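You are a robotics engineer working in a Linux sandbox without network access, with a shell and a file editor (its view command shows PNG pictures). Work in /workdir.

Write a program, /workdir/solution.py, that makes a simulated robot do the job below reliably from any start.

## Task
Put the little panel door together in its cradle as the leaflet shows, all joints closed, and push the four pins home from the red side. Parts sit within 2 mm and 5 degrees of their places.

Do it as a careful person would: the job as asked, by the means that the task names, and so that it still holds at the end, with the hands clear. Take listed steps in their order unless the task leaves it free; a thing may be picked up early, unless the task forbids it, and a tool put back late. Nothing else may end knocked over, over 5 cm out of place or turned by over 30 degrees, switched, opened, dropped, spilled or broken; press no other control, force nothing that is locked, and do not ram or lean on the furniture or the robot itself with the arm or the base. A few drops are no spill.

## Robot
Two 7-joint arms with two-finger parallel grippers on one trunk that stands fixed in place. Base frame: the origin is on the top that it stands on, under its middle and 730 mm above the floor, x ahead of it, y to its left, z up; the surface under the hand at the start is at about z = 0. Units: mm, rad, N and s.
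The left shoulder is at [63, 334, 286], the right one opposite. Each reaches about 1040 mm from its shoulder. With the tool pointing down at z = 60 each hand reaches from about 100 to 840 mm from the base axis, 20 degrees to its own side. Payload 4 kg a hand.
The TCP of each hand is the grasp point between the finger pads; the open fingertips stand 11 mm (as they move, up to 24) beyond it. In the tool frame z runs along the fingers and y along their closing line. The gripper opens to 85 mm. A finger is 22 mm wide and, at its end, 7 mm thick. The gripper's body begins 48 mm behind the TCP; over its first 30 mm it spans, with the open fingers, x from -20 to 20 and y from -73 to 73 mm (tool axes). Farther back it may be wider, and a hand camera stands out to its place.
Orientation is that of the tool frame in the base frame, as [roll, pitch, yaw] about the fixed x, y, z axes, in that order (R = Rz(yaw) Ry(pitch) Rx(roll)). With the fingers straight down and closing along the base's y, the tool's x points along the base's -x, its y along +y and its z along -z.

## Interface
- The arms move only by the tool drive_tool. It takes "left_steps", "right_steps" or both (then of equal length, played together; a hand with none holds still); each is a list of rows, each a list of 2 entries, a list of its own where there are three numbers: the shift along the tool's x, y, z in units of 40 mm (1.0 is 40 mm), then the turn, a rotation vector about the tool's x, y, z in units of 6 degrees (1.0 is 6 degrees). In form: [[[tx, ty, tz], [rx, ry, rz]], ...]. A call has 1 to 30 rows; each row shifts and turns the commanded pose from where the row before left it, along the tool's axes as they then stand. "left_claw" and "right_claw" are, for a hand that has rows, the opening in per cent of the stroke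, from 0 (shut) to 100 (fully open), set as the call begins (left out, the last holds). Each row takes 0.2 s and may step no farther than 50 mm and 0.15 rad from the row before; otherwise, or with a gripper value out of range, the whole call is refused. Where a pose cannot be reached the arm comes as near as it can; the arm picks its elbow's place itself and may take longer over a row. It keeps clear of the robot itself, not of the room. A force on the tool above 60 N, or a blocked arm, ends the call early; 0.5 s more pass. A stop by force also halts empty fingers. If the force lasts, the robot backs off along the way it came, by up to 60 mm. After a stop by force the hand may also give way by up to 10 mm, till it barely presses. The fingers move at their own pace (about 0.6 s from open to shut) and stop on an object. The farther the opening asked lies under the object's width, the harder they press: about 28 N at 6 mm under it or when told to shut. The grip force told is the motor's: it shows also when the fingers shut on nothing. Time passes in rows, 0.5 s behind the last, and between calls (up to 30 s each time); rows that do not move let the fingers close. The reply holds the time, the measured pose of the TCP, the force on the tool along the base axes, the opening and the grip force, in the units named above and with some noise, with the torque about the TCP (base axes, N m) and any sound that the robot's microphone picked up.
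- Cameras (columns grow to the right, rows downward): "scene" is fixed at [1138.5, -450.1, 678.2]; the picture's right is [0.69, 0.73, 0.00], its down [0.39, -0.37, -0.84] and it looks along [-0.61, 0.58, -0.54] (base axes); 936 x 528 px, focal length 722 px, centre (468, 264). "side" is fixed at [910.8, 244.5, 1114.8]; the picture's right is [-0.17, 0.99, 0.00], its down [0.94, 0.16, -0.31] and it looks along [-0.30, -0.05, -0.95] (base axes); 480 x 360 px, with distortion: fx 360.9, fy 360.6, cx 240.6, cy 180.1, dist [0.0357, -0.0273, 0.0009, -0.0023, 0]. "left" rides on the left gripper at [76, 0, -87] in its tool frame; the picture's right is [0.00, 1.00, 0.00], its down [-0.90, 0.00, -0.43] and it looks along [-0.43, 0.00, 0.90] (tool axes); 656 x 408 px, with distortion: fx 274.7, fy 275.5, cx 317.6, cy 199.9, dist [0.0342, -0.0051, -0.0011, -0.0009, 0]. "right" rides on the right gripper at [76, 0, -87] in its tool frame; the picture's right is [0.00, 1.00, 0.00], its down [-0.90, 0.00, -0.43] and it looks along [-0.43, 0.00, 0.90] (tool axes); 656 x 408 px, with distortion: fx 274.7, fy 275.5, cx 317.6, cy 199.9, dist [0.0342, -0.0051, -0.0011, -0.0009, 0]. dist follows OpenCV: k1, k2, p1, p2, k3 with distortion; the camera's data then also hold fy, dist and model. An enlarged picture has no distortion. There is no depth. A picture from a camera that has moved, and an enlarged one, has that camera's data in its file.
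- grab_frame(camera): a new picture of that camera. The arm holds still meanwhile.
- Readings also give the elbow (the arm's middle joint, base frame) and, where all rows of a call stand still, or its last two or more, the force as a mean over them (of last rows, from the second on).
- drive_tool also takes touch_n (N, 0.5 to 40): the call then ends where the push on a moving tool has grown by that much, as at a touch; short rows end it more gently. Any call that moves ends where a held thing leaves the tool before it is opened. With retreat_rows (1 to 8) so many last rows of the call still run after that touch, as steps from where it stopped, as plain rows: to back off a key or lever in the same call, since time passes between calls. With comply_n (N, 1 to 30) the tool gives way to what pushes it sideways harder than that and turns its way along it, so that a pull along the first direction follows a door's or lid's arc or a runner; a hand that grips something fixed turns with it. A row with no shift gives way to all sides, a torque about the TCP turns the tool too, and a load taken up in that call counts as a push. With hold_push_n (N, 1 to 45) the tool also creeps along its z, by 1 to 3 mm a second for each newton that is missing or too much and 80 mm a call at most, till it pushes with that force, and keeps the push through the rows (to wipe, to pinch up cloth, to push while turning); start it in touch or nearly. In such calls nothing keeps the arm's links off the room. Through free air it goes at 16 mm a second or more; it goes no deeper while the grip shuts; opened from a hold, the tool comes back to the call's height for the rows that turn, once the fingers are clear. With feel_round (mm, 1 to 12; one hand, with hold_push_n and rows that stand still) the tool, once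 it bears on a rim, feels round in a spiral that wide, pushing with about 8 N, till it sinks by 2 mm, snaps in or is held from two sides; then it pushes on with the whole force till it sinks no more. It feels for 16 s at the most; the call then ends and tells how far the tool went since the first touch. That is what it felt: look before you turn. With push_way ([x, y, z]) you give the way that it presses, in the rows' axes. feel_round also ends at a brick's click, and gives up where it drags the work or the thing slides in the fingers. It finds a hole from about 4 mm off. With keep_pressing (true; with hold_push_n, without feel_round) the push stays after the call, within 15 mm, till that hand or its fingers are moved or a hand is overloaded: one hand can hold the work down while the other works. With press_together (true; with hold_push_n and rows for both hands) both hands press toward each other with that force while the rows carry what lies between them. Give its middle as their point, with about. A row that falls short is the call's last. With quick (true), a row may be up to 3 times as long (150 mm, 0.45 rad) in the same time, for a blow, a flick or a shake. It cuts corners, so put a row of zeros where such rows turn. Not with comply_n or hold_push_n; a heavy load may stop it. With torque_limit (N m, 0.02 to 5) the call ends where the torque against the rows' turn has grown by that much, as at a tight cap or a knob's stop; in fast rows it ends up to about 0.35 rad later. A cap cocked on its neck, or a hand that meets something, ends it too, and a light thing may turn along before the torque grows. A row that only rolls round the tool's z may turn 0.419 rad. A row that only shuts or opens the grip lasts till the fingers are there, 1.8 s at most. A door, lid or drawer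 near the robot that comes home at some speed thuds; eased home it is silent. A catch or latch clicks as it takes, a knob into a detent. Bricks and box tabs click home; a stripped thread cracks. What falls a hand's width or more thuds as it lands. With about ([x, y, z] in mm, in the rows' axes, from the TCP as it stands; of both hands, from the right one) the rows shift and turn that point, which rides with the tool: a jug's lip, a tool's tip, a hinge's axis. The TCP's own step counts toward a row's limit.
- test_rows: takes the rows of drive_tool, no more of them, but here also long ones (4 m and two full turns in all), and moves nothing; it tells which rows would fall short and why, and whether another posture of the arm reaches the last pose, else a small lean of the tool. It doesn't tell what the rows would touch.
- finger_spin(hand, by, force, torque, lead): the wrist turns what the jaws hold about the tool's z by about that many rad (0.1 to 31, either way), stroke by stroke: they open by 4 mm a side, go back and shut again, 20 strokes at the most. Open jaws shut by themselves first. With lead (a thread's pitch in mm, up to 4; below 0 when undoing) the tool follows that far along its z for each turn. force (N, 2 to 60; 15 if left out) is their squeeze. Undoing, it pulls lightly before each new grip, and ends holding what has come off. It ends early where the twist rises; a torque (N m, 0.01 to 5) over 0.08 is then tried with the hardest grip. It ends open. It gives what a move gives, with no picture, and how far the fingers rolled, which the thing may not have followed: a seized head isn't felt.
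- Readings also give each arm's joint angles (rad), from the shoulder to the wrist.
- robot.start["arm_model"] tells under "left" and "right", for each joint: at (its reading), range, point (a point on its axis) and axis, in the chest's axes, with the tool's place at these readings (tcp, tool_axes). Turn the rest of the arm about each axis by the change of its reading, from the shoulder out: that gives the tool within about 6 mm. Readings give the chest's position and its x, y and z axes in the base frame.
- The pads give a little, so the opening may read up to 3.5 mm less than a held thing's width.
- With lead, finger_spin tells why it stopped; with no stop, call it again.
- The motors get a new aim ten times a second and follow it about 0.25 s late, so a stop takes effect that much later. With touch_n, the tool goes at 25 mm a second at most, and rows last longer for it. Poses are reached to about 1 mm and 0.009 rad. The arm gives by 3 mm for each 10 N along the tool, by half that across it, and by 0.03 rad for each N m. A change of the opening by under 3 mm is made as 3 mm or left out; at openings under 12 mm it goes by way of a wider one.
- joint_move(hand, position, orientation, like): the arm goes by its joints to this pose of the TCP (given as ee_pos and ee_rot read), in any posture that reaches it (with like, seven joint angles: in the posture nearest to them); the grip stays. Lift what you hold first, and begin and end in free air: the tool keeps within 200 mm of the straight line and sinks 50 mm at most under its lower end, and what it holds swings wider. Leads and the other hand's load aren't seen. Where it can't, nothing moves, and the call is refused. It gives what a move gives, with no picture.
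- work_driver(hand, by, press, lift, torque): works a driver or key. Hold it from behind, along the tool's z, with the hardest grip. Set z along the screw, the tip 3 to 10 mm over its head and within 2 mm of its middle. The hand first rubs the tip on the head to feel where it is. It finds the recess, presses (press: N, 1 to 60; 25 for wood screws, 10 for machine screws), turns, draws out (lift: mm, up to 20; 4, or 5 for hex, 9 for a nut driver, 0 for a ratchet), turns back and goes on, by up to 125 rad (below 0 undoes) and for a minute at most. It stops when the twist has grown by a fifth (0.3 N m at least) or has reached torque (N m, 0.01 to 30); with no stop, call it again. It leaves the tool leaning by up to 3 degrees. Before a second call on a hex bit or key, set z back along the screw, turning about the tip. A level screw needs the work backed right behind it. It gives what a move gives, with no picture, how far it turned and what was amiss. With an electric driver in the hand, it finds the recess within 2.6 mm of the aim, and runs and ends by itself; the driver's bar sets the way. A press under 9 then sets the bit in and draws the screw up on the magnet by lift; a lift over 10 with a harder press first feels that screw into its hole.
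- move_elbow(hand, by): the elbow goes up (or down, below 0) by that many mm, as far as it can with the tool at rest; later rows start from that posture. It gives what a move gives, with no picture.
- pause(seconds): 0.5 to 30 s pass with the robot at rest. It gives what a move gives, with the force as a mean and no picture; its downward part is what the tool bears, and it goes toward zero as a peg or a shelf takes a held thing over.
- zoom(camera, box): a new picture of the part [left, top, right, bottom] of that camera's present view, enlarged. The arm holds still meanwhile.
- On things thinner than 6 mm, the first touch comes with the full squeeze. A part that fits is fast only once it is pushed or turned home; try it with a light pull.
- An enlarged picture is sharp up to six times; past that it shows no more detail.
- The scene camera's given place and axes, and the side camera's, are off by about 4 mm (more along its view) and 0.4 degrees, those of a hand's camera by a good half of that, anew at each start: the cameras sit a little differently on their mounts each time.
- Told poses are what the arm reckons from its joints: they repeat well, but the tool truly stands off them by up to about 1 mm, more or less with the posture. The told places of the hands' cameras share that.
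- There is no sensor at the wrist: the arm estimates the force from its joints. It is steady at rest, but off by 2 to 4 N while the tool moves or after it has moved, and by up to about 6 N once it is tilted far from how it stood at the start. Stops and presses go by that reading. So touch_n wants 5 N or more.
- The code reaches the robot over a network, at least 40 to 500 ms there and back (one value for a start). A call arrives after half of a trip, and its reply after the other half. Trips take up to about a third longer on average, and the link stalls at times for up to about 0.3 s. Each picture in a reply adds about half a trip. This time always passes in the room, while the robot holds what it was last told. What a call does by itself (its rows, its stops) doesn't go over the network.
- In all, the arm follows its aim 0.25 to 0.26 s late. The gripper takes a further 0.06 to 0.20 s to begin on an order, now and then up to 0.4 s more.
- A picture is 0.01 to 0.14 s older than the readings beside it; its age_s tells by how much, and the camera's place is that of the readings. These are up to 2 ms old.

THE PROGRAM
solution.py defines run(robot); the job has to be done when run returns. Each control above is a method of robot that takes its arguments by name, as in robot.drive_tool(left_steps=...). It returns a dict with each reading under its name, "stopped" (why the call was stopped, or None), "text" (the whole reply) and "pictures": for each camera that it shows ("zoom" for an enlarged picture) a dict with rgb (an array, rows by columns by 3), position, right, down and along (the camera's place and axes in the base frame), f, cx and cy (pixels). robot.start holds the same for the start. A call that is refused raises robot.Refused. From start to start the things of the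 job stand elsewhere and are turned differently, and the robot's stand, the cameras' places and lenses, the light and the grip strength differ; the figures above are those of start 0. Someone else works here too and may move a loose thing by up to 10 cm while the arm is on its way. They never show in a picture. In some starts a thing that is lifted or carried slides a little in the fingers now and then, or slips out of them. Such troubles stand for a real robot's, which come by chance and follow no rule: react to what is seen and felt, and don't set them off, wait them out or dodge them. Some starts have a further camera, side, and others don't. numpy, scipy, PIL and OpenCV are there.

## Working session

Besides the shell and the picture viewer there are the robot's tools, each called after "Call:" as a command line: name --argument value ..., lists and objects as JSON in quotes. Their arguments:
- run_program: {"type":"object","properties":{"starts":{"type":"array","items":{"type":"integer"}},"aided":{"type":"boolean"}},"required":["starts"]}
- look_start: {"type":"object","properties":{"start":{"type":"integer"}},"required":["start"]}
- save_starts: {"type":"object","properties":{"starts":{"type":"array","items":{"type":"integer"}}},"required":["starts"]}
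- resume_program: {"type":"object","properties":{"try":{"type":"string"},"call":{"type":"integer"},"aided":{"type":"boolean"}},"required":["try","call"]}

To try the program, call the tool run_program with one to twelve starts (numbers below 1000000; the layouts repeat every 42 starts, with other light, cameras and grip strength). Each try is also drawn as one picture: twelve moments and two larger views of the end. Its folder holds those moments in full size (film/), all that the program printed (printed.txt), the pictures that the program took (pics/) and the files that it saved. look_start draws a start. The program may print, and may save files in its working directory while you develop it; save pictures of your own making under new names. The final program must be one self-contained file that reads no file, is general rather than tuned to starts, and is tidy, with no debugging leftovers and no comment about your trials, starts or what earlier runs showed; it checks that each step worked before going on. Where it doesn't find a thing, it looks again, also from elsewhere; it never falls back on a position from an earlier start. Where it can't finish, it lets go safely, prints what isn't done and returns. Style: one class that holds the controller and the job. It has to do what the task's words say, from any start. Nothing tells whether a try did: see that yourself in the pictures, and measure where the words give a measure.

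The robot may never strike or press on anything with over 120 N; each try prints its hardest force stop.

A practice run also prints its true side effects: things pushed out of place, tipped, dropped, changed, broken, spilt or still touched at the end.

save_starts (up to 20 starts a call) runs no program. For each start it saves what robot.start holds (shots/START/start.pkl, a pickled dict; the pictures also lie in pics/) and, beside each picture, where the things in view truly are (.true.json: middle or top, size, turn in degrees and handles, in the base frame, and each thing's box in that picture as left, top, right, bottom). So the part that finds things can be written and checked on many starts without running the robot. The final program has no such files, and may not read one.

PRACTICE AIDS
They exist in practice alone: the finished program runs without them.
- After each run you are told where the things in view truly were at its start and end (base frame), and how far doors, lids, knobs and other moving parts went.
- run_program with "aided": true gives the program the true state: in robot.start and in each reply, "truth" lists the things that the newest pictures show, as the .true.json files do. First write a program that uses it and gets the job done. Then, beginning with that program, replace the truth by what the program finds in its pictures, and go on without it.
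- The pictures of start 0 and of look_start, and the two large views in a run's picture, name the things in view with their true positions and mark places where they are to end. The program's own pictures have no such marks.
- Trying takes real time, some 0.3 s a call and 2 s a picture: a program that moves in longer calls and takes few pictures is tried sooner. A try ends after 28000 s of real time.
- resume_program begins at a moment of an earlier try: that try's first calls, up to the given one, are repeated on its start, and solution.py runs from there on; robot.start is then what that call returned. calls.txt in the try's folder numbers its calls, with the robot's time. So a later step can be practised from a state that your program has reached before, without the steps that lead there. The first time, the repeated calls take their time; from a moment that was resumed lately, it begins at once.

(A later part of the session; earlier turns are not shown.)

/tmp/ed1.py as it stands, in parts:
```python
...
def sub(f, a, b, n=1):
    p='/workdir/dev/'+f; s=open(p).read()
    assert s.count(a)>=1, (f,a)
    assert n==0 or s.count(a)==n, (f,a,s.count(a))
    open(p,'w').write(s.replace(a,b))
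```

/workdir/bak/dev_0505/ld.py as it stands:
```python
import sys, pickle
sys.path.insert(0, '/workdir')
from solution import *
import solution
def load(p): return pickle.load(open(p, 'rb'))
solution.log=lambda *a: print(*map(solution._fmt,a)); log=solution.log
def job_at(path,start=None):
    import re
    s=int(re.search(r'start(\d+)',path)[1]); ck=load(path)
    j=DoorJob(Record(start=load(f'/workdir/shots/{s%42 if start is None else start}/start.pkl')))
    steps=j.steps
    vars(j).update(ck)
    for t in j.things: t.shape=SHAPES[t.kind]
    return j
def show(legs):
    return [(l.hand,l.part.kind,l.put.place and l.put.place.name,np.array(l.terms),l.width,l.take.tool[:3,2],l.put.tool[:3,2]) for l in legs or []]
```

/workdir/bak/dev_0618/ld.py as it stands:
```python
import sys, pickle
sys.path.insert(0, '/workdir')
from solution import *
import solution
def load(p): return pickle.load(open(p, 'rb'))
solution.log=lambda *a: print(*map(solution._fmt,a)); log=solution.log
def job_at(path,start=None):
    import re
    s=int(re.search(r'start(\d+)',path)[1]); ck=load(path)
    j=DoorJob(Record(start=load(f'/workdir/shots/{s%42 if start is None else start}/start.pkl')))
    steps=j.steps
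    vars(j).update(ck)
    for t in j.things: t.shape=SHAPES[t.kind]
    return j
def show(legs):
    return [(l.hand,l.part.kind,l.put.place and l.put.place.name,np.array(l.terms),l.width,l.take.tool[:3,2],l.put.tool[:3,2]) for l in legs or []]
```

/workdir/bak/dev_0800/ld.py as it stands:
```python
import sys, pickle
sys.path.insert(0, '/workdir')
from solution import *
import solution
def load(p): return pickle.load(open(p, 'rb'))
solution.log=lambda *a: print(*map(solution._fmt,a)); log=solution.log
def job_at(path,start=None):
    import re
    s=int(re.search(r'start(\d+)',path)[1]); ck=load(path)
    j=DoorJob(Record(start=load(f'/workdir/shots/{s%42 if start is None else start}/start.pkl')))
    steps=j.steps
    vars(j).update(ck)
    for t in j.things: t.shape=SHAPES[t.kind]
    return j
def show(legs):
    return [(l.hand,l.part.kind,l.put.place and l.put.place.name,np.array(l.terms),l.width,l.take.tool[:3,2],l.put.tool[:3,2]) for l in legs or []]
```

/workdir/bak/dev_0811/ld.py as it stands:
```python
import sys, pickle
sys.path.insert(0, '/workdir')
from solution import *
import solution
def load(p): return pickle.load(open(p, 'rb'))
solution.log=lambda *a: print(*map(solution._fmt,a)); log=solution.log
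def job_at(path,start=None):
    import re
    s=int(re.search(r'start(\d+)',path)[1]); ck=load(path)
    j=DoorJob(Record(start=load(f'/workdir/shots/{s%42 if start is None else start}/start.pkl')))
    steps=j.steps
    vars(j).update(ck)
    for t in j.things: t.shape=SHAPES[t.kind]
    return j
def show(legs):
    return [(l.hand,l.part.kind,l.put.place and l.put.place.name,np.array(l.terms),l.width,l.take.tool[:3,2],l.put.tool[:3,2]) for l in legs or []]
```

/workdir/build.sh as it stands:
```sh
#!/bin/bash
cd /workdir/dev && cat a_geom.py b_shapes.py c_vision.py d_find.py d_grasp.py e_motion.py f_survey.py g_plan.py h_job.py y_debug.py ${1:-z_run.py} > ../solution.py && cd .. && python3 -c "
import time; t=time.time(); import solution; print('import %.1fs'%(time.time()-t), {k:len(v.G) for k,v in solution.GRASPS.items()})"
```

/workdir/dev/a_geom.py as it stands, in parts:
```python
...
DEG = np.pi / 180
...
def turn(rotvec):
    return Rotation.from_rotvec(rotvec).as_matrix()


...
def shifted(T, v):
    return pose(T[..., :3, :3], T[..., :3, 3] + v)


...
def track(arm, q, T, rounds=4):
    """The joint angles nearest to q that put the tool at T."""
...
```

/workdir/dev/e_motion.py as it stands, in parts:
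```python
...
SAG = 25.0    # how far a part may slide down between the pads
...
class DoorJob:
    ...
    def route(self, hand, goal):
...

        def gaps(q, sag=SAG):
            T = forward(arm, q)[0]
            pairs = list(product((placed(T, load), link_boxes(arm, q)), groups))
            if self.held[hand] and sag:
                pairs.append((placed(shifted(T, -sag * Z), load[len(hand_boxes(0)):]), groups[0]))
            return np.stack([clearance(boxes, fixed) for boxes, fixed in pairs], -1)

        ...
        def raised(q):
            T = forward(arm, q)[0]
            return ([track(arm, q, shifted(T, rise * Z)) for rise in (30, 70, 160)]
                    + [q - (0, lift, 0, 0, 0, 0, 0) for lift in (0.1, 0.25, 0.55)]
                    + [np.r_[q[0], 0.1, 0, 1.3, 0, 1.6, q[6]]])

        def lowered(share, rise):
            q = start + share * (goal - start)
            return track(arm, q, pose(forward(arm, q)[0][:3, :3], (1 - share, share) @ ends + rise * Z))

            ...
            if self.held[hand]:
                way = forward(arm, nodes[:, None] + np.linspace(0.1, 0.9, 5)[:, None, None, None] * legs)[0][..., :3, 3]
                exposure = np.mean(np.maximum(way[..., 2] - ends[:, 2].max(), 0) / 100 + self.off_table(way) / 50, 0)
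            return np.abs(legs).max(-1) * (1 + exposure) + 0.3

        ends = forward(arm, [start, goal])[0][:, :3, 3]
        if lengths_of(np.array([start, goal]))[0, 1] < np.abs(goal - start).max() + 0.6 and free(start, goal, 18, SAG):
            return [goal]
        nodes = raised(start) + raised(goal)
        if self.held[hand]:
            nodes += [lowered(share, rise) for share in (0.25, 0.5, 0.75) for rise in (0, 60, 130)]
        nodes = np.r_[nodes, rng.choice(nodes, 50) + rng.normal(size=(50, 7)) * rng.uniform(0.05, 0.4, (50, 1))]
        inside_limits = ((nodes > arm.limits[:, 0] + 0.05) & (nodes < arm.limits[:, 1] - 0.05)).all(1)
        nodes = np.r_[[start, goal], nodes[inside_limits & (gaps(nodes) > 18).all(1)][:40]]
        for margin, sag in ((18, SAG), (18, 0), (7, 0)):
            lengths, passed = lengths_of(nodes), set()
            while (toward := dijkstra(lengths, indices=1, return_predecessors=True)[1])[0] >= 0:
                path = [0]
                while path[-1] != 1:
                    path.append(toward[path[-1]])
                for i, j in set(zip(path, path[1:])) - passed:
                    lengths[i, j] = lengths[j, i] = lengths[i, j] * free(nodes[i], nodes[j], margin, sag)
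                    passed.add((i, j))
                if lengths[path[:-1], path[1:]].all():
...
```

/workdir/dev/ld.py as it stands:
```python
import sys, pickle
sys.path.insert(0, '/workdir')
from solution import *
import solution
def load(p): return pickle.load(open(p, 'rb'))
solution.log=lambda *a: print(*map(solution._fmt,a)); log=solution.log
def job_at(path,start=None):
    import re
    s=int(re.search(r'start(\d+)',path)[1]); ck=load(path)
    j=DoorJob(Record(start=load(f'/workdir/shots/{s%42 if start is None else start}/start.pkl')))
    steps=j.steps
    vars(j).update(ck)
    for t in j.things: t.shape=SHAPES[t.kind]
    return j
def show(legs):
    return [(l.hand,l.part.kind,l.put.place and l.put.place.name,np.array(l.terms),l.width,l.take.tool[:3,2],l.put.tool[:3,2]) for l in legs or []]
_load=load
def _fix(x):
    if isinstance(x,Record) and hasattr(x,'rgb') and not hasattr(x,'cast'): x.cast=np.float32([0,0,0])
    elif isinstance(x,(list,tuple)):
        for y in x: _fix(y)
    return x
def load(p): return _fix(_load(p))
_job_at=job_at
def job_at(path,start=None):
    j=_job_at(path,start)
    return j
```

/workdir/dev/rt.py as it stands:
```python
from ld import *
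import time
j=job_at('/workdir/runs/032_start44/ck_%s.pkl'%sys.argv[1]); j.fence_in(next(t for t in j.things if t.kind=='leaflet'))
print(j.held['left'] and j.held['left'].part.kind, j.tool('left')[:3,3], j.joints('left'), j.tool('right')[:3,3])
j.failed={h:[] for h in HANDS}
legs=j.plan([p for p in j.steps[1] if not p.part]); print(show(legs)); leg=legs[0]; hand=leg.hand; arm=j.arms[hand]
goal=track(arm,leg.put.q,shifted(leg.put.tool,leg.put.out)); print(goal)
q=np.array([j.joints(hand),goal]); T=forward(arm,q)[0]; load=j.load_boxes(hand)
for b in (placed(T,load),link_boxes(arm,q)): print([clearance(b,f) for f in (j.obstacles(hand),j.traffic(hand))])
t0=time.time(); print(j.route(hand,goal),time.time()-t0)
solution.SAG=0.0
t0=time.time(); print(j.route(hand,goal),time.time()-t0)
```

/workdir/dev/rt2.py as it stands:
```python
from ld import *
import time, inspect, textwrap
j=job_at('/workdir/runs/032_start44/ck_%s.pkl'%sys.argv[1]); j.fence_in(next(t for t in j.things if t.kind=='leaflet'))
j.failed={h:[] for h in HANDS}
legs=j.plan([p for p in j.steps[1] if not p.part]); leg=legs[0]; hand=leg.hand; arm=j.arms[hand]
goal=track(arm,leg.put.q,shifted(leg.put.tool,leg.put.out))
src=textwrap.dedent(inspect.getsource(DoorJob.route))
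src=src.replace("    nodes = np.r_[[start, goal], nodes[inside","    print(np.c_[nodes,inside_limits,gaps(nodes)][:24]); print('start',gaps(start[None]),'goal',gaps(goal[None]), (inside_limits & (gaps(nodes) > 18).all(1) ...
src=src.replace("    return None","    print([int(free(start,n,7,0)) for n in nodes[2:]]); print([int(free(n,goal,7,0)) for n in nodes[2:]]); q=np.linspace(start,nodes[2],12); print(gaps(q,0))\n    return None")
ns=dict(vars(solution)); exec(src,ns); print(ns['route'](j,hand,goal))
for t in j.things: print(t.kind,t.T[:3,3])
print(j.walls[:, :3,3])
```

```bash
cd /workdir/dev && python3 rt2.py 240 | head -45
```

```text
[[ -0.47   0.52   0.12   2.09  -0.87   0.82   2.37   1.    -3.81  25.    25.    25.    17.36]
 [ -0.44   0.43   0.15   2.05  -0.79   0.91   2.25   1.    -7.58  25.    25.    25.    23.26]
 [ -0.37   0.27   0.23   1.92  -0.67   1.14   2.03   1.    25.    25.    25.    25.    25.  ]
 [ -0.49   0.49   0.09   2.11  -0.94   0.75   2.46   1.     0.2   25.    25.    25.    25.  ]
 [ -0.49   0.34   0.09   2.11  -0.94   0.75   2.46   1.    16.76  25.    25.    25.    25.  ]
 [ -0.49   0.04   0.09   2.11  -0.94   0.75   2.46   1.    25.    25.    25.    25.    25.  ]
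 [ -0.49   0.1    0.     1.3    0.     1.6    2.46   1.    25.    25.    25.    25.    25.  ]
 [  0.39   0.54  -0.1    1.84   0.81   0.81  -1.9    1.    25.    25.    25.    25.    25.  ]
 [  0.36   0.47  -0.14   1.79   0.75   0.9   -1.81   1.    25.    25.    25.    25.    25.  ]
 [  0.31   0.37  -0.21   1.63   0.65   1.12  -1.62   1.    25.    25.    25.    25.    25.  ]
 [  0.41   0.49  -0.07   1.87   0.86   0.74  -1.98   1.    25.    25.    25.    25.    25.  ]
 [  0.41   0.34  -0.07   1.87   0.86   0.74  -1.98   1.    25.    25.    25.    25.    25.  ]
 [  0.41   0.04  -0.07   1.87   0.86   0.74  -1.98   1.    25.    25.    25.    25.    25.  ]
 [  0.41   0.1    0.     1.3    0.     1.6   -1.98   1.    25.    25.    25.    25.    25.  ]
 [ -0.22   0.63   0.08   1.81  -0.44   0.93   1.24   1.    -3.29 -19.34  25.    25.    -9.37]
 [ -0.2    0.53   0.12   1.75  -0.41   1.09   1.18   1.    24.27  25.    25.    25.    15.54]
 [ -0.17   0.43   0.16   1.65  -0.38   1.28   1.11   1.    25.    25.    25.    25.    25.  ]
 [  0.01   0.66   0.01   1.64  -0.05   1.02   0.19   1.    -8.42 -40.71  25.    25.   -28.57]
 [  0.01   0.58   0.02   1.57  -0.04   1.18   0.19   1.    25.    19.29  25.    25.     3.47]
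 [  0.02   0.5    0.02   1.45  -0.04   1.37   0.18   1.    25.    25.    25.    25.    25.  ]
 [  0.22   0.65  -0.07   1.66   0.36   0.96  -0.83   1.     0.51  -8.71  25.    25.   -18.24]
 [  0.2    0.56  -0.09   1.59   0.33   1.12  -0.78   1.    25.    25.    25.    25.    25.  ]
 [  0.18   0.49  -0.12   1.47   0.32   1.3   -0.73   1.    25.    25.    25.    25.    25.  ]
 [  0.03   0.42  -0.08   1.4   -0.02   1.26   0.16   1.    25.    25.    25.    25.    25.  ]]
start [[ 8.45  7.84 25.   25.   12.94]] goal [[25. 25. 25. 25. 25.]] 43
[0, 0, 0, 0, 0, 0, 0, 0, 0, 0, 0, 0, 0, 0, 0, 0, 0, 0, 0, 0, 0, 0, 0, 0, 0, 0, 0, 0, 0, 0, 0, 0, 0, 0, 0, 0, 0, 0, 0, 0]
[0, 1, 1, 1, 1, 1, 1, 1, 1, 1, 1, 1, 1, 1, 1, 1, 1, 0, 1, 0, 1, 1, 1, 1, 1, 1, 1, 1, 0, 1, 1, 1, 1, 0, 0, 1, 1, 1, 0, 0]
[[ 8.45  7.84 25.   25.  ]
 [ 2.13 22.23 25.   25.  ]
 [-4.91 25.   25.   25.  ]
 [-2.37 25.   25.   25.  ]
 [ 0.61 25.   25.   25.  ]
 [ 2.91 25.   25.   25.  ]
 [ 4.53 25.   25.   25.  ]
 [ 6.46 25.   25.   25.  ]
 [12.76 25.   25.   25.  ]
 [19.21 25.   25.   25.  ]
 [25.   25.   25.   25.  ]
 [25.   25.   25.   25.  ]]
None
cradle [453.53  12.33  -0.29]
leaflet [238.39 228.32   0.72]
rail board [658.53 236.24   0.58]
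stile board [ 246.5  -205.59   -0.1 ]
stile [453.49  12.79  57.72]
```

```bash
cd /workdir && cat /tmp/ed1.py && python3 - <<'E'
exec(open('/tmp/ed1.py').read())
sub('e_motion.py','''            return ([track(arm, q, shifted(T, rise * Z)) for rise in (30, 70, 160)]
''','''            shifts = [30 * Z, 70 * Z, 160 * Z, -70 * T[:3, 2], *(turn(k * 72 * DEG * Z) @ (40, 0, 40) for k in range(5))]
            return ([track(arm, q, shifted(T, shift)) for shift in shifts]
''')
sub('e_motion.py','''        nodes = raised(start) + raised(goal)
        if self.held[hand]:
            nodes += [lowered(share, rise) for share in (0.25, 0.5, 0.75) for rise in (0, 60, 130)]
        nodes = np.r_[nodes, rng.choice(nodes, 50) + rng.normal(size=(50, 7)) * rng.uniform(0.05, 0.4, (50, 1))]
        inside_limits = ((nodes > arm.limits[:, 0] + 0.05) & (nodes < arm.limits[:, 1] - 0.05)).all(1)
        nodes = np.r_[[start, goal], nodes[inside_limits & (gaps(nodes) > 18).all(1)][:40]]
        for margin, sag in ((18, SAG), (18, 0), (7, 0)):
''','''        spread = raised(start) + raised(goal)
        if self.held[hand]:
            spread += [lowered(share, rise) for share in (0.25, 0.5, 0.75) for rise in (0, 60, 130)]
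        spread = np.r_[spread, rng.choice(spread, 50) + rng.normal(size=(50, 7)) * rng.uniform(0.05, 0.4, (50, 1))]
        spread = spread[((spread > arm.limits[:, 0] + 0.05) & (spread < arm.limits[:, 1] - 0.05)).all(1)]
        for margin, sag in ((18, SAG), (18, 0), (7, 0)):
            nodes = np.r_[[start, goal], spread[(gaps(spread, sag) > margin).all(1)][:52]]
''')
sub('e_motion.py','def gaps(q, sag=SAG):','def gaps(q, sag):')
E
./build.sh; cd dev; python3 rt.py 168 | tail -8; python3 rt.py 240 | tail -8
```

```text
import re
def sub(f, a, b, n=1):
    p='/workdir/dev/'+f; s=open(p).read()
    assert s.count(a)>=1, (f,a)
    assert n==0 or s.count(a)==n, (f,a,s.count(a))
    open(p,'w').write(s.replace(a,b))
import 2.9s {'stile': 752, 'end rail': 1092, 'centre rail': 546, 'panel': 104, 'pin': 712}
end rail [622.2 192.6  94.5] [ 0.37  0.68  0.06  2.13 -0.35 -0.45  0.11] [ 400.4 -589.8  419.9]
[('left', 'end rail', 'second end rail', array([0., 0., 0.]), 36.0, array([ 0.7 , -0.05, -0.71]), array([ 0.68,  0.21, -0.71]))]
[ 1.17  0.75 -0.02  1.46  0.94  1.09  1.13]
[array([14.38, 25.  ]), array([20.85, 25.  ])]
[array([25., 25.]), array([25., 25.])]
[array([ 0.45,  0.49,  0.11,  2.26, -0.42, -0.39,  0.15]), array([ 0.37,  0.43,  0.06,  2.13, -0.35, -0.45,  0.11]), array([ 0.73,  0.43, -0.02,  1.53,  0.52,  0.81,  1.23]), array([ 1.17,  0.75, -0.02,  1.46,  0.94,  1.09,  1.13])] 4.94558572769165
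[array([ 0.37,  0.58, -0.02,  2.22, -0.3 , -0.39,  0.11]), array([ 0.36,  0.43, -0.28,  1.51,  0.21,  0.9 ,  0.95]), array([ 0.69,  0.54, -0.17,  1.35,  0.54,  0.93,  1.08]), array([ 1.17,  0.75, -0.02,  1.46,  0.94,  1.09,  1.13])] 2.855360507965088
end rail [446.2 382.6  85.2] [-0.49  0.59  0.09  2.11 -0.94  0.75  2.46] [ 400.4 -589.8  419.9]
[('left', 'end rail', None, array([0.  , 0.  , 0.64]), 36.0, array([ 0.23, -0.46, -0.86]), array([ 0.33,  0.37, -0.87])), ('right', 'end rail', 'first end rail', array([1.44, 1.41, 0.  ]), 36.0, array([ 0.57,  0.65, -0.5 ]), array([ 0.48,  0.15, -0.87]))]
[ 0.41  0.59 -0.07  1.87  0.86  0.74 -1.98]
[array([ 8.45, 25.  ]), array([ 7.84, 25.  ])]
[array([25., 25.]), array([25., 25.])]
[array([-0.29,  0.44,  0.15,  1.88, -0.76,  0.43,  2.44]), array([ 0.36,  0.46, -0.21,  1.79,  0.8 ,  0.87, -1.86]), array([ 0.41,  0.59, -0.07,  1.87,  0.86,  0.74, -1.98])] 0.7712900638580322
[array([-0.51,  0.54,  0.15,  1.98, -0.8 ,  0.91,  2.34]), array([-0.31,  0.6 , -0.01,  1.83, -0.8 ,  1.04,  2.34]), array([ 0.09,  0.55, -0.15,  1.47,  0.35,  1.07, -0.86]), array([ 0.41,  0.59, -0.07,  1.87,  0.86,  0.74, -1.98])] 0.3237299919128418
```

Call:
run_program --starts '[50,52,57,58,59,60,61,62,63,64,65,66]' --aided true

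```text
start 50: the program crashed; ended at 585 s after 279 calls; force stops 0; side effects: door rail0 is still touched; picture: runs/033_start50/film.png
truly, at the start (base frame, mm): door cradle middle [523.0, 98.0, 32.0], turned -81.0 degrees; oak stile middle [287.0, -17.0, 27.0], turned -46.0 degrees; oak stile middle [311.0, -113.0, 27.0], turned 135.0 degrees; drawbore pin middle [370.0, -216.0, 16.0], turned -121.0 degrees; drawbore pin middle [106.0, -89.0, 12.0], turned -144.0 degrees; drawbore pin middle [392.0, -131.0, 16.0], turned 128.0 degrees; drawbore pin middle [323.0, -302.0, 16.0], turned -39.0 degrees; oak end rail middle [848.0, 346.0, 18.0], turned 168.0 degrees; oak centre rail middle [699.0, 219.0, 18.0], turned -71.0 degrees; oak end rail middle [611.0, 360.0, 18.0], turned 126.0 degrees; raised walnut panel middle [799.0, 200.0, 78.0], turned 51.0 degrees; raised walnut panel middle [777.0, 322.0, 78.0], turned 51.0 degrees; door leaflet middle [326.0, 319.0, 133.0], turned 48.0 degrees; stile and pin board middle [301.0, -124.0, 18.0], turned 45.0 degrees; rail and panel board middle [747.0, 295.0, 25.0], turned 51.0 degrees
truly, at the end (base frame, mm): door cradle middle [523.0, 98.0, 32.0], turned -81.0 degrees; oak stile middle [522.0, 98.0, 57.0], turned 99.0 degrees; oak stile middle [311.0, -113.0, 27.0], turned 135.0 degrees; drawbore pin middle [370.0, -216.0, 16.0], turned -121.0 degrees; drawbore pin middle [106.0, -89.0, 12.0], turned -144.0 degrees; drawbore pin middle [392.0, -131.0, 16.0], turned 128.0 degrees; drawbore pin middle [323.0, -302.0, 16.0], turned -39.0 degrees; oak end rail middle [239.0, -169.0, 99.0], turned -135.0 degrees; oak centre rail middle [522.0, 97.0, 134.0], turned 99.0 degrees; oak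 end rail middle [540.0, -18.0, 134.0], turned 100.0 degrees; raised walnut panel middle [979.0, 401.0, 78.0], turned 175.0 degrees; raised walnut panel middle [905.0, 258.0, 45.0], turned -141.0 degrees; stile and pin board middle [301.0, -124.0, 18.0], turned 45.0 degrees; orange featherboard middle [-67.0, -160.0, 7.0], turned 136.0 degrees; new featherboard middle [-134.0, -227.0, 7.0], turned 131.0 degrees; black star knob middle [-134.0, -368.0, 14.0], turned -135.0 degrees
Traceback (most recent call last):
  File "solution.py", line 2601, in run
    job.run()
    ~~~~~~~^^
  File "solution.py", line 2511, in run
    self.assemble()
    ~~~~~~~~~~~~~^^
  File "solution.py", line 2493, in assemble
    self.fill(step)
    ~~~~~~~~~^^^^^^
  File "solution.py", line 2447, in fill
    failed = next((leg for leg in legs if not self.carry_out(leg)), None)
  File "solution.py", line 2447, in <genexpr>
    failed = next((leg for leg in legs if not self.carry_out(leg)), None)
                                              ~~~~~~~~~~~~~~^^^^^
  File "solution.py", line 2420, in carry_out
    return put.aloft or (self.insert(leg) if put.place else self.set_down(leg))
                                                            ~~~~~~~~~~~~~^^^^^
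  File "solution.py", line 2094, in set_down
    self.check_load(hand)
    ~~~~~~~~~~~~~~~^^^^^^
  File "solution.py", line 1933, in check_load
    self.measure(hand, part, [own] + [far] * (self.register(far, [board]) or self.registered), self.slides(hand, 4, 12))
                                     ~~~~~~^~~~~~~~~~~~~~~~~~~~~~~~~~~~~~~~~~~~~~~~~~~~~~~~~~
TypeError: can't multiply sequence by non-int of type 'numpy.bool'

start 52: the program crashed; ended at 258 s after 121 calls; force stops 0; side effects: door rail1 is still touched; picture: runs/033_start52/film.png
truly, at the start (base frame, mm): door cradle middle [535.0, 181.0, 32.0], turned 48.0 degrees; oak stile middle [554.0, -40.0, 27.0], turned 178.0 degrees; oak stile middle [552.0, -110.0, 27.0], turned 178.0 degrees; drawbore pin middle [560.0, -250.0, 17.0], turned 9.0 degrees; drawbore pin middle [411.0, -155.0, 16.0], turned -148.0 degrees; drawbore pin middle [674.0, -75.0, 17.0], turned 105.0 degrees; drawbore pin middle [588.0, -166.0, 16.0], turned 87.0 degrees; oak end rail middle [712.0, 491.0, 18.0], turned -175.0 degrees; oak centre rail middle [556.0, 399.0, 18.0], turned -64.0 degrees; oak end rail middle [431.0, 537.0, 18.0], turned 175.0 degrees; raised walnut panel middle [666.0, 439.0, 78.0], turned 86.0 degrees; raised walnut panel middle [578.0, 526.0, 78.0], turned 86.0 degrees; stile and pin board middle [552.0, -125.0, 18.0], turned 88.0 degrees; rail and panel board middle [570.0, 487.0, 25.0], turned 86.0 degrees; door leaflet middle [261.0, 235.0, 133.0], turned 92.0 degrees; orange featherboard middle [316.0, -410.0, 7.0], turned -179.0 degrees
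truly, at the end (base frame, mm): door cradle middle [535.0, 181.0, 32.0], turned 48.0 degrees; oak stile middle [535.0, 181.0, 57.0], turned -132.0 degrees; oak stile middle [552.0, -110.0, 27.0], turned 178.0 degrees; drawbore pin middle [560.0, -250.0, 17.0], turned 9.0 degrees; drawbore pin middle [411.0, -155.0, 16.0], turned -148.0 degrees; drawbore pin middle [674.0, -75.0, 17.0], turned 105.0 degrees; drawbore pin middle [588.0, -166.0, 16.0], turned 87.0 degrees; oak end rail middle [712.0, 491.0, 18.0], turned -175.0 degrees; oak centre rail middle [475.0, -198.0, 97.0], turned 88.0 degrees; oak end rail middle [431.0, 537.0, 18.0], turned 175.0 degrees; raised walnut panel middle [666.0, 439.0, 78.0], turned 86.0 degrees; raised walnut panel middle [578.0, 526.0, 78.0], turned 86.0 degrees; stile and pin board middle [552.0, -125.0, 18.0], turned 88.0 degrees; orange featherboard middle [316.0, -410.0, 7.0], turned -179.0 degrees; new featherboard middle [316.0, -505.0, 7.0], turned 176.0 degrees; black star knob middle [415.0, -605.0, 14.0], turned -90.0 degrees
Traceback (most recent call last):
  File "solution.py", line 2601, in run
    job.run()
    ~~~~~~~^^
  File "solution.py", line 2511, in run
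    self.assemble()
    ~~~~~~~~~~~~~^^
  File "solution.py", line 2493, in assemble
    self.fill(step)
    ~~~~~~~~~^^^^^^
  File "solution.py", line 2447, in fill
    failed = next((leg for leg in legs if not self.carry_out(leg)), None)
  File "solution.py", line 2447, in <genexpr>
    failed = next((leg for leg in legs if not self.carry_out(leg)), None)
                                              ~~~~~~~~~~~~~~^^^^^
  File "solution.py", line 2420, in carry_out
    return put.aloft or (self.insert(leg) if put.place else self.set_down(leg))
                                                            ~~~~~~~~~~~~~^^^^^
  File "solution.py", line 2094, in set_down
    self.check_load(hand)
    ~~~~~~~~~~~~~~~^^^^^^
  File "solution.py", line 1933, in check_load
    self.measure(hand, part, [own] + [far] * (self.register(far, [board]) or self.registered), self.slides(hand, 4, 12))
                                     ~~~~~~^~~~~~~~~~~~~~~~~~~~~~~~~~~~~~~~~~~~~~~~~~~~~~~~~~
TypeError: can't multiply sequence by non-int of type 'numpy.bool'

start 57: the program crashed; ended at 354 s after 160 calls; force stops 0; side effects: door rail0 is still touched; picture: runs/033_start57/film.png
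truly, at the start (base frame, mm): door cradle middle [510.0, 180.0, 32.0], turned 90.0 degrees; oak stile middle [539.0, -34.0, 27.0], turned -177.0 degrees; oak stile middle [543.0, -104.0, 27.0], turned -177.0 degrees; drawbore pin middle [621.0, -157.0, 16.0], turned -81.0 degrees; drawbore pin middle [540.0, -69.0, 16.0], turned -69.0 degrees; drawbore pin middle [445.0, -9.0, 16.0], turned 106.0 degrees; drawbore pin middle [665.0, -245.0, 26.0], turned -64.0 degrees; oak end rail middle [605.0, 597.0, 18.0], turned -104.0 degrees; oak centre rail middle [498.0, 609.0, 18.0], turned -179.0 degrees; oak end rail middle [401.0, 420.0, 18.0], turned 6.0 degrees; raised walnut panel middle [650.0, 445.0, 78.0], turned 90.0 degrees; raised walnut panel middle [555.0, 525.0, 78.0], turned 90.0 degrees; door leaflet middle [260.0, 196.0, 133.0], turned 90.0 degrees; stile and pin board middle [544.0, -118.0, 18.0], turned 93.0 degrees; rail and panel board middle [550.0, 485.0, 25.0], turned 90.0 degrees
truly, at the end (base frame, mm): door cradle middle [510.0, 180.0, 32.0], turned 90.0 degrees; oak stile middle [510.0, 180.0, 57.0], turned -90.0 degrees; oak stile middle [543.0, -104.0, 27.0], turned -177.0 degrees; drawbore pin middle [621.0, -157.0, 16.0], turned -81.0 degrees; drawbore pin middle [540.0, -69.0, 16.0], turned -69.0 degrees; drawbore pin middle [445.0, -9.0, 16.0], turned 106.0 degrees; drawbore pin middle [665.0, -245.0, 26.0], turned -64.0 degrees; oak end rail middle [457.0, 445.0, 98.0], turned -180.0 degrees; oak centre rail middle [498.0, 609.0, 18.0], turned -179.0 degrees; oak end rail middle [510.0, 64.0, 134.0], turned 91.0 degrees; raised walnut panel middle [650.0, 445.0, 78.0], turned 90.0 degrees; raised walnut panel middle [555.0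, 525.0, 78.0], turned 90.0 degrees; rail and panel board middle [550.0, 485.0, 25.0], turned 90.0 degrees; door leaflet middle [260.0, 196.0, 133.0], turned 90.0 degrees; black star knob middle [415.0, -605.0, 14.0], turned -90.0 degrees; new featherboard middle [316.0, -505.0, 7.0], turned 176.0 degrees
Traceback (most recent call last):
  File "solution.py", line 2601, in run
    job.run()
    ~~~~~~~^^
  File "solution.py", line 2511, in run
    self.assemble()
    ~~~~~~~~~~~~~^^
  File "solution.py", line 2493, in assemble
    self.fill(step)
    ~~~~~~~~~^^^^^^
  File "solution.py", line 2447, in fill
    failed = next((leg for leg in legs if not self.carry_out(leg)), None)
  File "solution.py", line 2447, in <genexpr>
    failed = next((leg for leg in legs if not self.carry_out(leg)), None)
                                              ~~~~~~~~~~~~~~^^^^^
  File "solution.py", line 2420, in carry_out
    return put.aloft or (self.insert(leg) if put.place else self.set_down(leg))
                                                            ~~~~~~~~~~~~~^^^^^
  File "solution.py", line 2094, in set_down
    self.check_load(hand)
    ~~~~~~~~~~~~~~~^^^^^^
  File "solution.py", line 1933, in check_load
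    self.measure(hand, part, [own] + [far] * (self.register(far, [board]) or self.registered), self.slides(hand, 4, 12))
                                     ~~~~~~^~~~~~~~~~~~~~~~~~~~~~~~~~~~~~~~~~~~~~~~~~~~~~~~~~
TypeError: can't multiply sequence by non-int of type 'numpy.bool'

start 58: the program crashed; ended at 399 s after 179 calls; force stops 0; side effects: door rail0 is still touched; picture: runs/033_start58/film.png
truly, at the start (base frame, mm): door cradle middle [574.0, 162.0, 32.0], turned -5.0 degrees; oak stile middle [558.0, -79.0, 27.0], turned 176.0 degrees; oak stile middle [554.0, -149.0, 27.0], turned 176.0 degrees; drawbore pin middle [418.0, -191.0, 16.0], turned -135.0 degrees; drawbore pin middle [670.0, -37.0, 26.0], turned 156.0 degrees; drawbore pin middle [665.0, -186.0, 16.0], turned 77.0 degrees; drawbore pin middle [584.0, -213.0, 16.0], turned 113.0 degrees; oak end rail middle [701.0, 455.0, 18.0], turned -13.0 degrees; oak centre rail middle [409.0, 585.0, 18.0], turned -62.0 degrees; oak end rail middle [502.0, 512.0, 18.0], turned -9.0 degrees; raised walnut panel middle [653.0, 439.0, 78.0], turned 93.0 degrees; raised walnut panel middle [555.0, 514.0, 78.0], turned 93.0 degrees; stile and pin board middle [553.0, -164.0, 18.0], turned 86.0 degrees; door leaflet middle [262.0, 117.0, 133.0], turned 90.0 degrees; rail and panel board middle [551.0, 474.0, 25.0], turned 93.0 degrees; orange featherboard middle [316.0, -410.0, 7.0], turned -179.0 degrees
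truly, at the end (base frame, mm): door cradle middle [574.0, 162.0, 32.0], turned -5.0 degrees; oak stile middle [575.0, 162.0, 57.0], turned 175.0 degrees; oak stile middle [554.0, -149.0, 27.0], turned 176.0 degrees; drawbore pin middle [418.0, -191.0, 16.0], turned -135.0 degrees; drawbore pin middle [670.0, -37.0, 26.0], turned 156.0 degrees; drawbore pin middle [665.0, -186.0, 16.0], turned 77.0 degrees; drawbore pin middle [584.0, -213.0, 16.0], turned 113.0 degrees; oak end rail middle [471.0, -234.0, 98.0], turned 86.0 degrees; oak centre rail middle [575.0, 161.0, 134.0], turned 175.0 degrees; oak end rail middle [502.0, 512.0, 18.0], turned -9.0 degrees; raised walnut panel middle [653.0, 439.0, 78.0], turned 93.0 degrees; raised walnut panel middle [555.0, 514.0, 78.0], turned 93.0 degrees; stile and pin board middle [553.0, -164.0, 18.0], turned 86.0 degrees; orange featherboard middle [316.0, -410.0, 7.0], turned -179.0 degrees; new featherboard middle [316.0, -505.0, 7.0], turned 176.0 degrees; door leaflet middle [262.0, 117.0, 133.0], turned 90.0 degrees
Traceback (most recent call last):
  File "solution.py", line 2601, in run
    job.run()
    ~~~~~~~^^
  File "solution.py", line 2511, in run
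    self.assemble()
    ~~~~~~~~~~~~~^^
  File "solution.py", line 2493, in assemble
    self.fill(step)
    ~~~~~~~~~^^^^^^
  File "solution.py", line 2447, in fill
    failed = next((leg for leg in legs if not self.carry_out(leg)), None)
  File "solution.py", line 2447, in <genexpr>
    failed = next((leg for leg in legs if not self.carry_out(leg)), None)
                                              ~~~~~~~~~~~~~~^^^^^
  File "solution.py", line 2420, in carry_out
    return put.aloft or (self.insert(leg) if put.place else self.set_down(leg))
                                                            ~~~~~~~~~~~~~^^^^^
  File "solution.py", line 2094, in set_down
    self.check_load(hand)
    ~~~~~~~~~~~~~~~^^^^^^
  File "solution.py", line 1933, in check_load
    self.measure(hand, part, [own] + [far] * (self.register(far, [board]) or self.registered), self.slides(hand, 4, 12))
                                     ~~~~~~^~~~~~~~~~~~~~~~~~~~~~~~~~~~~~~~~~~~~~~~~~~~~~~~~~
TypeError: can't multiply sequence by non-int of type 'numpy.bool'

start 59: the program crashed; ended at 446 s after 218 calls; force stops 0; side effects: door rail0 is still touched; picture: runs/033_start59/film.png
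truly, at the start (base frame, mm): door cradle middle [592.0, 175.0, 32.0], turned 128.0 degrees; oak stile middle [591.0, -88.0, 27.0], turned 4.0 degrees; oak stile middle [549.0, -125.0, 27.0], turned -177.0 degrees; drawbore pin middle [474.0, -259.0, 16.0], turned 78.0 degrees; drawbore pin middle [469.0, -29.0, 16.0], turned 116.0 degrees; drawbore pin middle [525.0, -45.0, 16.0], turned 19.0 degrees; drawbore pin middle [581.0, -26.0, 16.0], turned 155.0 degrees; oak end rail middle [397.0, 438.0, 15.0], turned 180.0 degrees; oak centre rail middle [504.0, 402.0, 18.0], turned 156.0 degrees; oak end rail middle [523.0, 617.0, 18.0], turned -179.0 degrees; raised walnut panel middle [666.0, 450.0, 78.0], turned 85.0 degrees; raised walnut panel middle [579.0, 538.0, 78.0], turned 85.0 degrees; stile and pin board middle [550.0, -140.0, 18.0], turned 93.0 degrees; rail and panel board middle [569.0, 499.0, 25.0], turned 85.0 degrees; door leaflet middle [284.0, 227.0, 133.0], turned 90.0 degrees; orange featherboard middle [316.0, -410.0, 7.0], turned -179.0 degrees
truly, at the end (base frame, mm): door cradle middle [592.0, 175.0, 32.0], turned 128.0 degrees; oak stile middle [592.0, 175.0, 57.0], turned -52.0 degrees; oak stile middle [549.0, -125.0, 27.0], turned -177.0 degrees; drawbore pin middle [474.0, -259.0, 16.0], turned 78.0 degrees; drawbore pin middle [469.0, -29.0, 16.0], turned 116.0 degrees; drawbore pin middle [525.0, -45.0, 16.0], turned 19.0 degrees; drawbore pin middle [581.0, -26.0, 16.0], turned 155.0 degrees; oak end rail middle [471.0, 447.0, 100.0], turned 175.0 degrees; oak centre rail middle [592.0, 174.0, 134.0], turned -52.0 degrees; oak end rail middle [664.0, 82.0, 134.0], turned 128.0 degrees; raised walnut panel middle [666.0,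 450.0, 78.0], turned 85.0 degrees; raised walnut panel middle [578.0, 538.0, 78.0], turned 85.0 degrees; rail and panel board middle [569.0, 499.0, 25.0], turned 85.0 degrees; door leaflet middle [284.0, 227.0, 133.0], turned 90.0 degrees; black star knob middle [415.0, -605.0, 14.0], turned -90.0 degrees; new featherboard middle [316.0, -505.0, 7.0], turned 176.0 degrees
Traceback (most recent call last):
  File "solution.py", line 2601, in run
    job.run()
    ~~~~~~~^^
  File "solution.py", line 2511, in run
    self.assemble()
    ~~~~~~~~~~~~~^^
  File "solution.py", line 2493, in assemble
    self.fill(step)
    ~~~~~~~~~^^^^^^
  File "solution.py", line 2447, in fill
    failed = next((leg for leg in legs if not self.carry_out(leg)), None)
  File "solution.py", line 2447, in <genexpr>
    failed = next((leg for leg in legs if not self.carry_out(leg)), None)
                                              ~~~~~~~~~~~~~~^^^^^
  File "solution.py", line 2420, in carry_out
    return put.aloft or (self.insert(leg) if put.place else self.set_down(leg))
                                                            ~~~~~~~~~~~~~^^^^^
  File "solution.py", line 2094, in set_down
    self.check_load(hand)
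    ~~~~~~~~~~~~~~~^^^^^^
  File "solution.py", line 1933, in check_load
    self.measure(hand, part, [own] + [far] * (self.register(far, [board]) or self.registered), self.slides(hand, 4, 12))
                                     ~~~~~~^~~~~~~~~~~~~~~~~~~~~~~~~~~~~~~~~~~~~~~~~~~~~~~~~~
TypeError: can't multiply sequence by non-int of type 'numpy.bool'

start 60: the program crashed; ended at 224 s after 93 calls; force stops 0; side effects: door stile0 is still touched; picture: runs/033_start60/film.png
truly, at the start (base frame, mm): door cradle middle [567.0, 235.0, 32.0], turned 151.0 degrees; oak stile middle [535.0, 5.0, 27.0], turned -178.0 degrees; oak stile middle [538.0, -65.0, 27.0], turned -178.0 degrees; drawbore pin middle [406.0, -148.0, 17.0], turned 155.0 degrees; drawbore pin middle [703.0, -133.0, 26.0], turned -125.0 degrees; drawbore pin middle [693.0, 35.0, 26.0], turned 47.0 degrees; drawbore pin middle [679.0, -212.0, 11.0], turned 146.0 degrees; oak end rail middle [384.0, 596.0, 16.0], turned 137.0 degrees; oak centre rail middle [399.0, 670.0, 15.0], turned -52.0 degrees; oak end rail middle [580.0, 643.0, 18.0], turned -101.0 degrees; raised walnut panel middle [650.0, 487.0, 78.0], turned 88.0 degrees; raised walnut panel middle [557.0, 570.0, 78.0], turned 88.0 degrees; orange featherboard middle [316.0, -360.0, 7.0], turned -179.0 degrees; door leaflet middle [258.0, 314.0, 133.0], turned 96.0 degrees; new featherboard middle [316.0, -455.0, 7.0], turned 176.0 degrees; black star knob middle [415.0, -555.0, 14.0], turned -90.0 degrees
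truly, at the end (base frame, mm): door cradle middle [567.0, 235.0, 32.0], turned 151.0 degrees; oak stile middle [450.0, 31.0, 76.0], turned 2.0 degrees; oak stile middle [538.0, -65.0, 27.0], turned -178.0 degrees; drawbore pin middle [406.0, -148.0, 17.0], turned 155.0 degrees; drawbore pin middle [703.0, -133.0, 26.0], turned -125.0 degrees; drawbore pin middle [693.0, 35.0, 26.0], turned 47.0 degrees; drawbore pin middle [679.0, -212.0, 11.0], turned 146.0 degrees; oak end rail middle [384.0, 596.0, 16.0], turned 137.0 degrees; oak centre rail middle [399.0, 670.0, 15.0], turned -52.0 degrees; oak end rail middle [580.0, 643.0, 18.0], turned -101.0 degrees; raised walnut panel middle [650.0, 487.0, 78.0], turned 88.0 degrees; raised walnut panel middle [557.0, 570.0, 78.0], turned 88.0 degrees; stile and pin board middle [539.0, -80.0, 18.0], turned 92.0 degrees; door leaflet middle [258.0, 314.0, 133.0], turned 96.0 degrees; black star knob middle [415.0, -555.0, 14.0], turned -90.0 degrees; orange featherboard middle [316.0, -360.0, 7.0], turned -179.0 degrees
Traceback (most recent call last):
  File "solution.py", line 2601, in run
    job.run()
    ~~~~~~~^^
  File "solution.py", line 2511, in run
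    self.assemble()
    ~~~~~~~~~~~~~^^
  File "solution.py", line 2493, in assemble
    self.fill(step)
    ~~~~~~~~~^^^^^^
  File "solution.py", line 2447, in fill
    failed = next((leg for leg in legs if not self.carry_out(leg)), None)
  File "solution.py", line 2447, in <genexpr>
    failed = next((leg for leg in legs if not self.carry_out(leg)), None)
                                              ~~~~~~~~~~~~~~^^^^^
  File "solution.py", line 2420, in carry_out
    return put.aloft or (self.insert(leg) if put.place else self.set_down(leg))
                                                            ~~~~~~~~~~~~~^^^^^
  File "solution.py", line 2094, in set_down
    self.check_load(hand)
    ~~~~~~~~~~~~~~~^^^^^^
  File "solution.py", line 1933, in check_load
    self.measure(hand, part, [own] + [far] * (self.register(far, [board]) or self.registered), self.slides(hand, 4, 12))
                                     ~~~~~~^~~~~~~~~~~~~~~~~~~~~~~~~~~~~~~~~~~~~~~~~~~~~~~~~~
TypeError: can't multiply sequence by non-int of type 'numpy.bool'

start 61: the program crashed; ended at 359 s after 174 calls; force stops 0; side effects: door rail0 is still touched; picture: runs/033_start61/film.png
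truly, at the start (base frame, mm): door cradle middle [510.0, 180.0, 32.0], turned 90.0 degrees; oak stile middle [427.0, -89.0, 27.0], turned 180.0 degrees; oak stile middle [538.0, -127.0, 27.0], turned -176.0 degrees; drawbore pin middle [426.0, -26.0, 16.0], turned -41.0 degrees; drawbore pin middle [691.0, -227.0, 17.0], turned -15.0 degrees; drawbore pin middle [452.0, -175.0, 16.0], turned -106.0 degrees; drawbore pin middle [508.0, -179.0, 16.0], turned -135.0 degrees; oak end rail middle [585.0, 360.0, 14.0], turned 60.0 degrees; oak centre rail middle [566.0, 463.0, 27.0], turned 69.0 degrees; oak end rail middle [392.0, 501.0, 18.0], turned -160.0 degrees; raised walnut panel middle [648.0, 484.0, 78.0], turned 96.0 degrees; raised walnut panel middle [546.0, 554.0, 78.0], turned 96.0 degrees; door leaflet middle [253.0, 174.0, 133.0], turned 93.0 degrees; stile and pin board middle [539.0, -142.0, 18.0], turned 94.0 degrees; orange featherboard middle [316.0, -410.0, 7.0], turned -179.0 degrees; rail and panel board middle [545.0, 513.0, 25.0], turned 96.0 degrees
truly, at the end (base frame, mm): door cradle middle [510.0, 180.0, 32.0], turned 90.0 degrees; oak stile middle [510.0, 180.0, 57.0], turned 90.0 degrees; oak stile middle [538.0, -127.0, 27.0], turned -176.0 degrees; drawbore pin middle [426.0, -26.0, 16.0], turned -41.0 degrees; drawbore pin middle [691.0, -227.0, 17.0], turned -15.0 degrees; drawbore pin middle [452.0, -175.0, 16.0], turned -106.0 degrees; drawbore pin middle [508.0, -179.0, 16.0], turned -135.0 degrees; oak end rail middle [458.0, 443.0, 98.0], turned -174.0 degrees; oak centre rail middle [566.0, 463.0, 27.0], turned 132.0 degrees; oak end rail middle [510.0, 63.0, 134.0], turned 90.0 degrees; raised walnut panel middle [648.0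, 484.0, 78.0], turned 96.0 degrees; raised walnut panel middle [546.0, 554.0, 78.0], turned 96.0 degrees; rail and panel board middle [545.0, 513.0, 25.0], turned 96.0 degrees; door leaflet middle [253.0, 174.0, 133.0], turned 93.0 degrees; black star knob middle [415.0, -605.0, 14.0], turned -90.0 degrees; new featherboard middle [316.0, -505.0, 7.0], turned 176.0 degrees
Traceback (most recent call last):
  File "solution.py", line 2601, in run
    job.run()
    ~~~~~~~^^
  File "solution.py", line 2511, in run
    self.assemble()
    ~~~~~~~~~~~~~^^
  File "solution.py", line 2493, in assemble
    self.fill(step)
    ~~~~~~~~~^^^^^^
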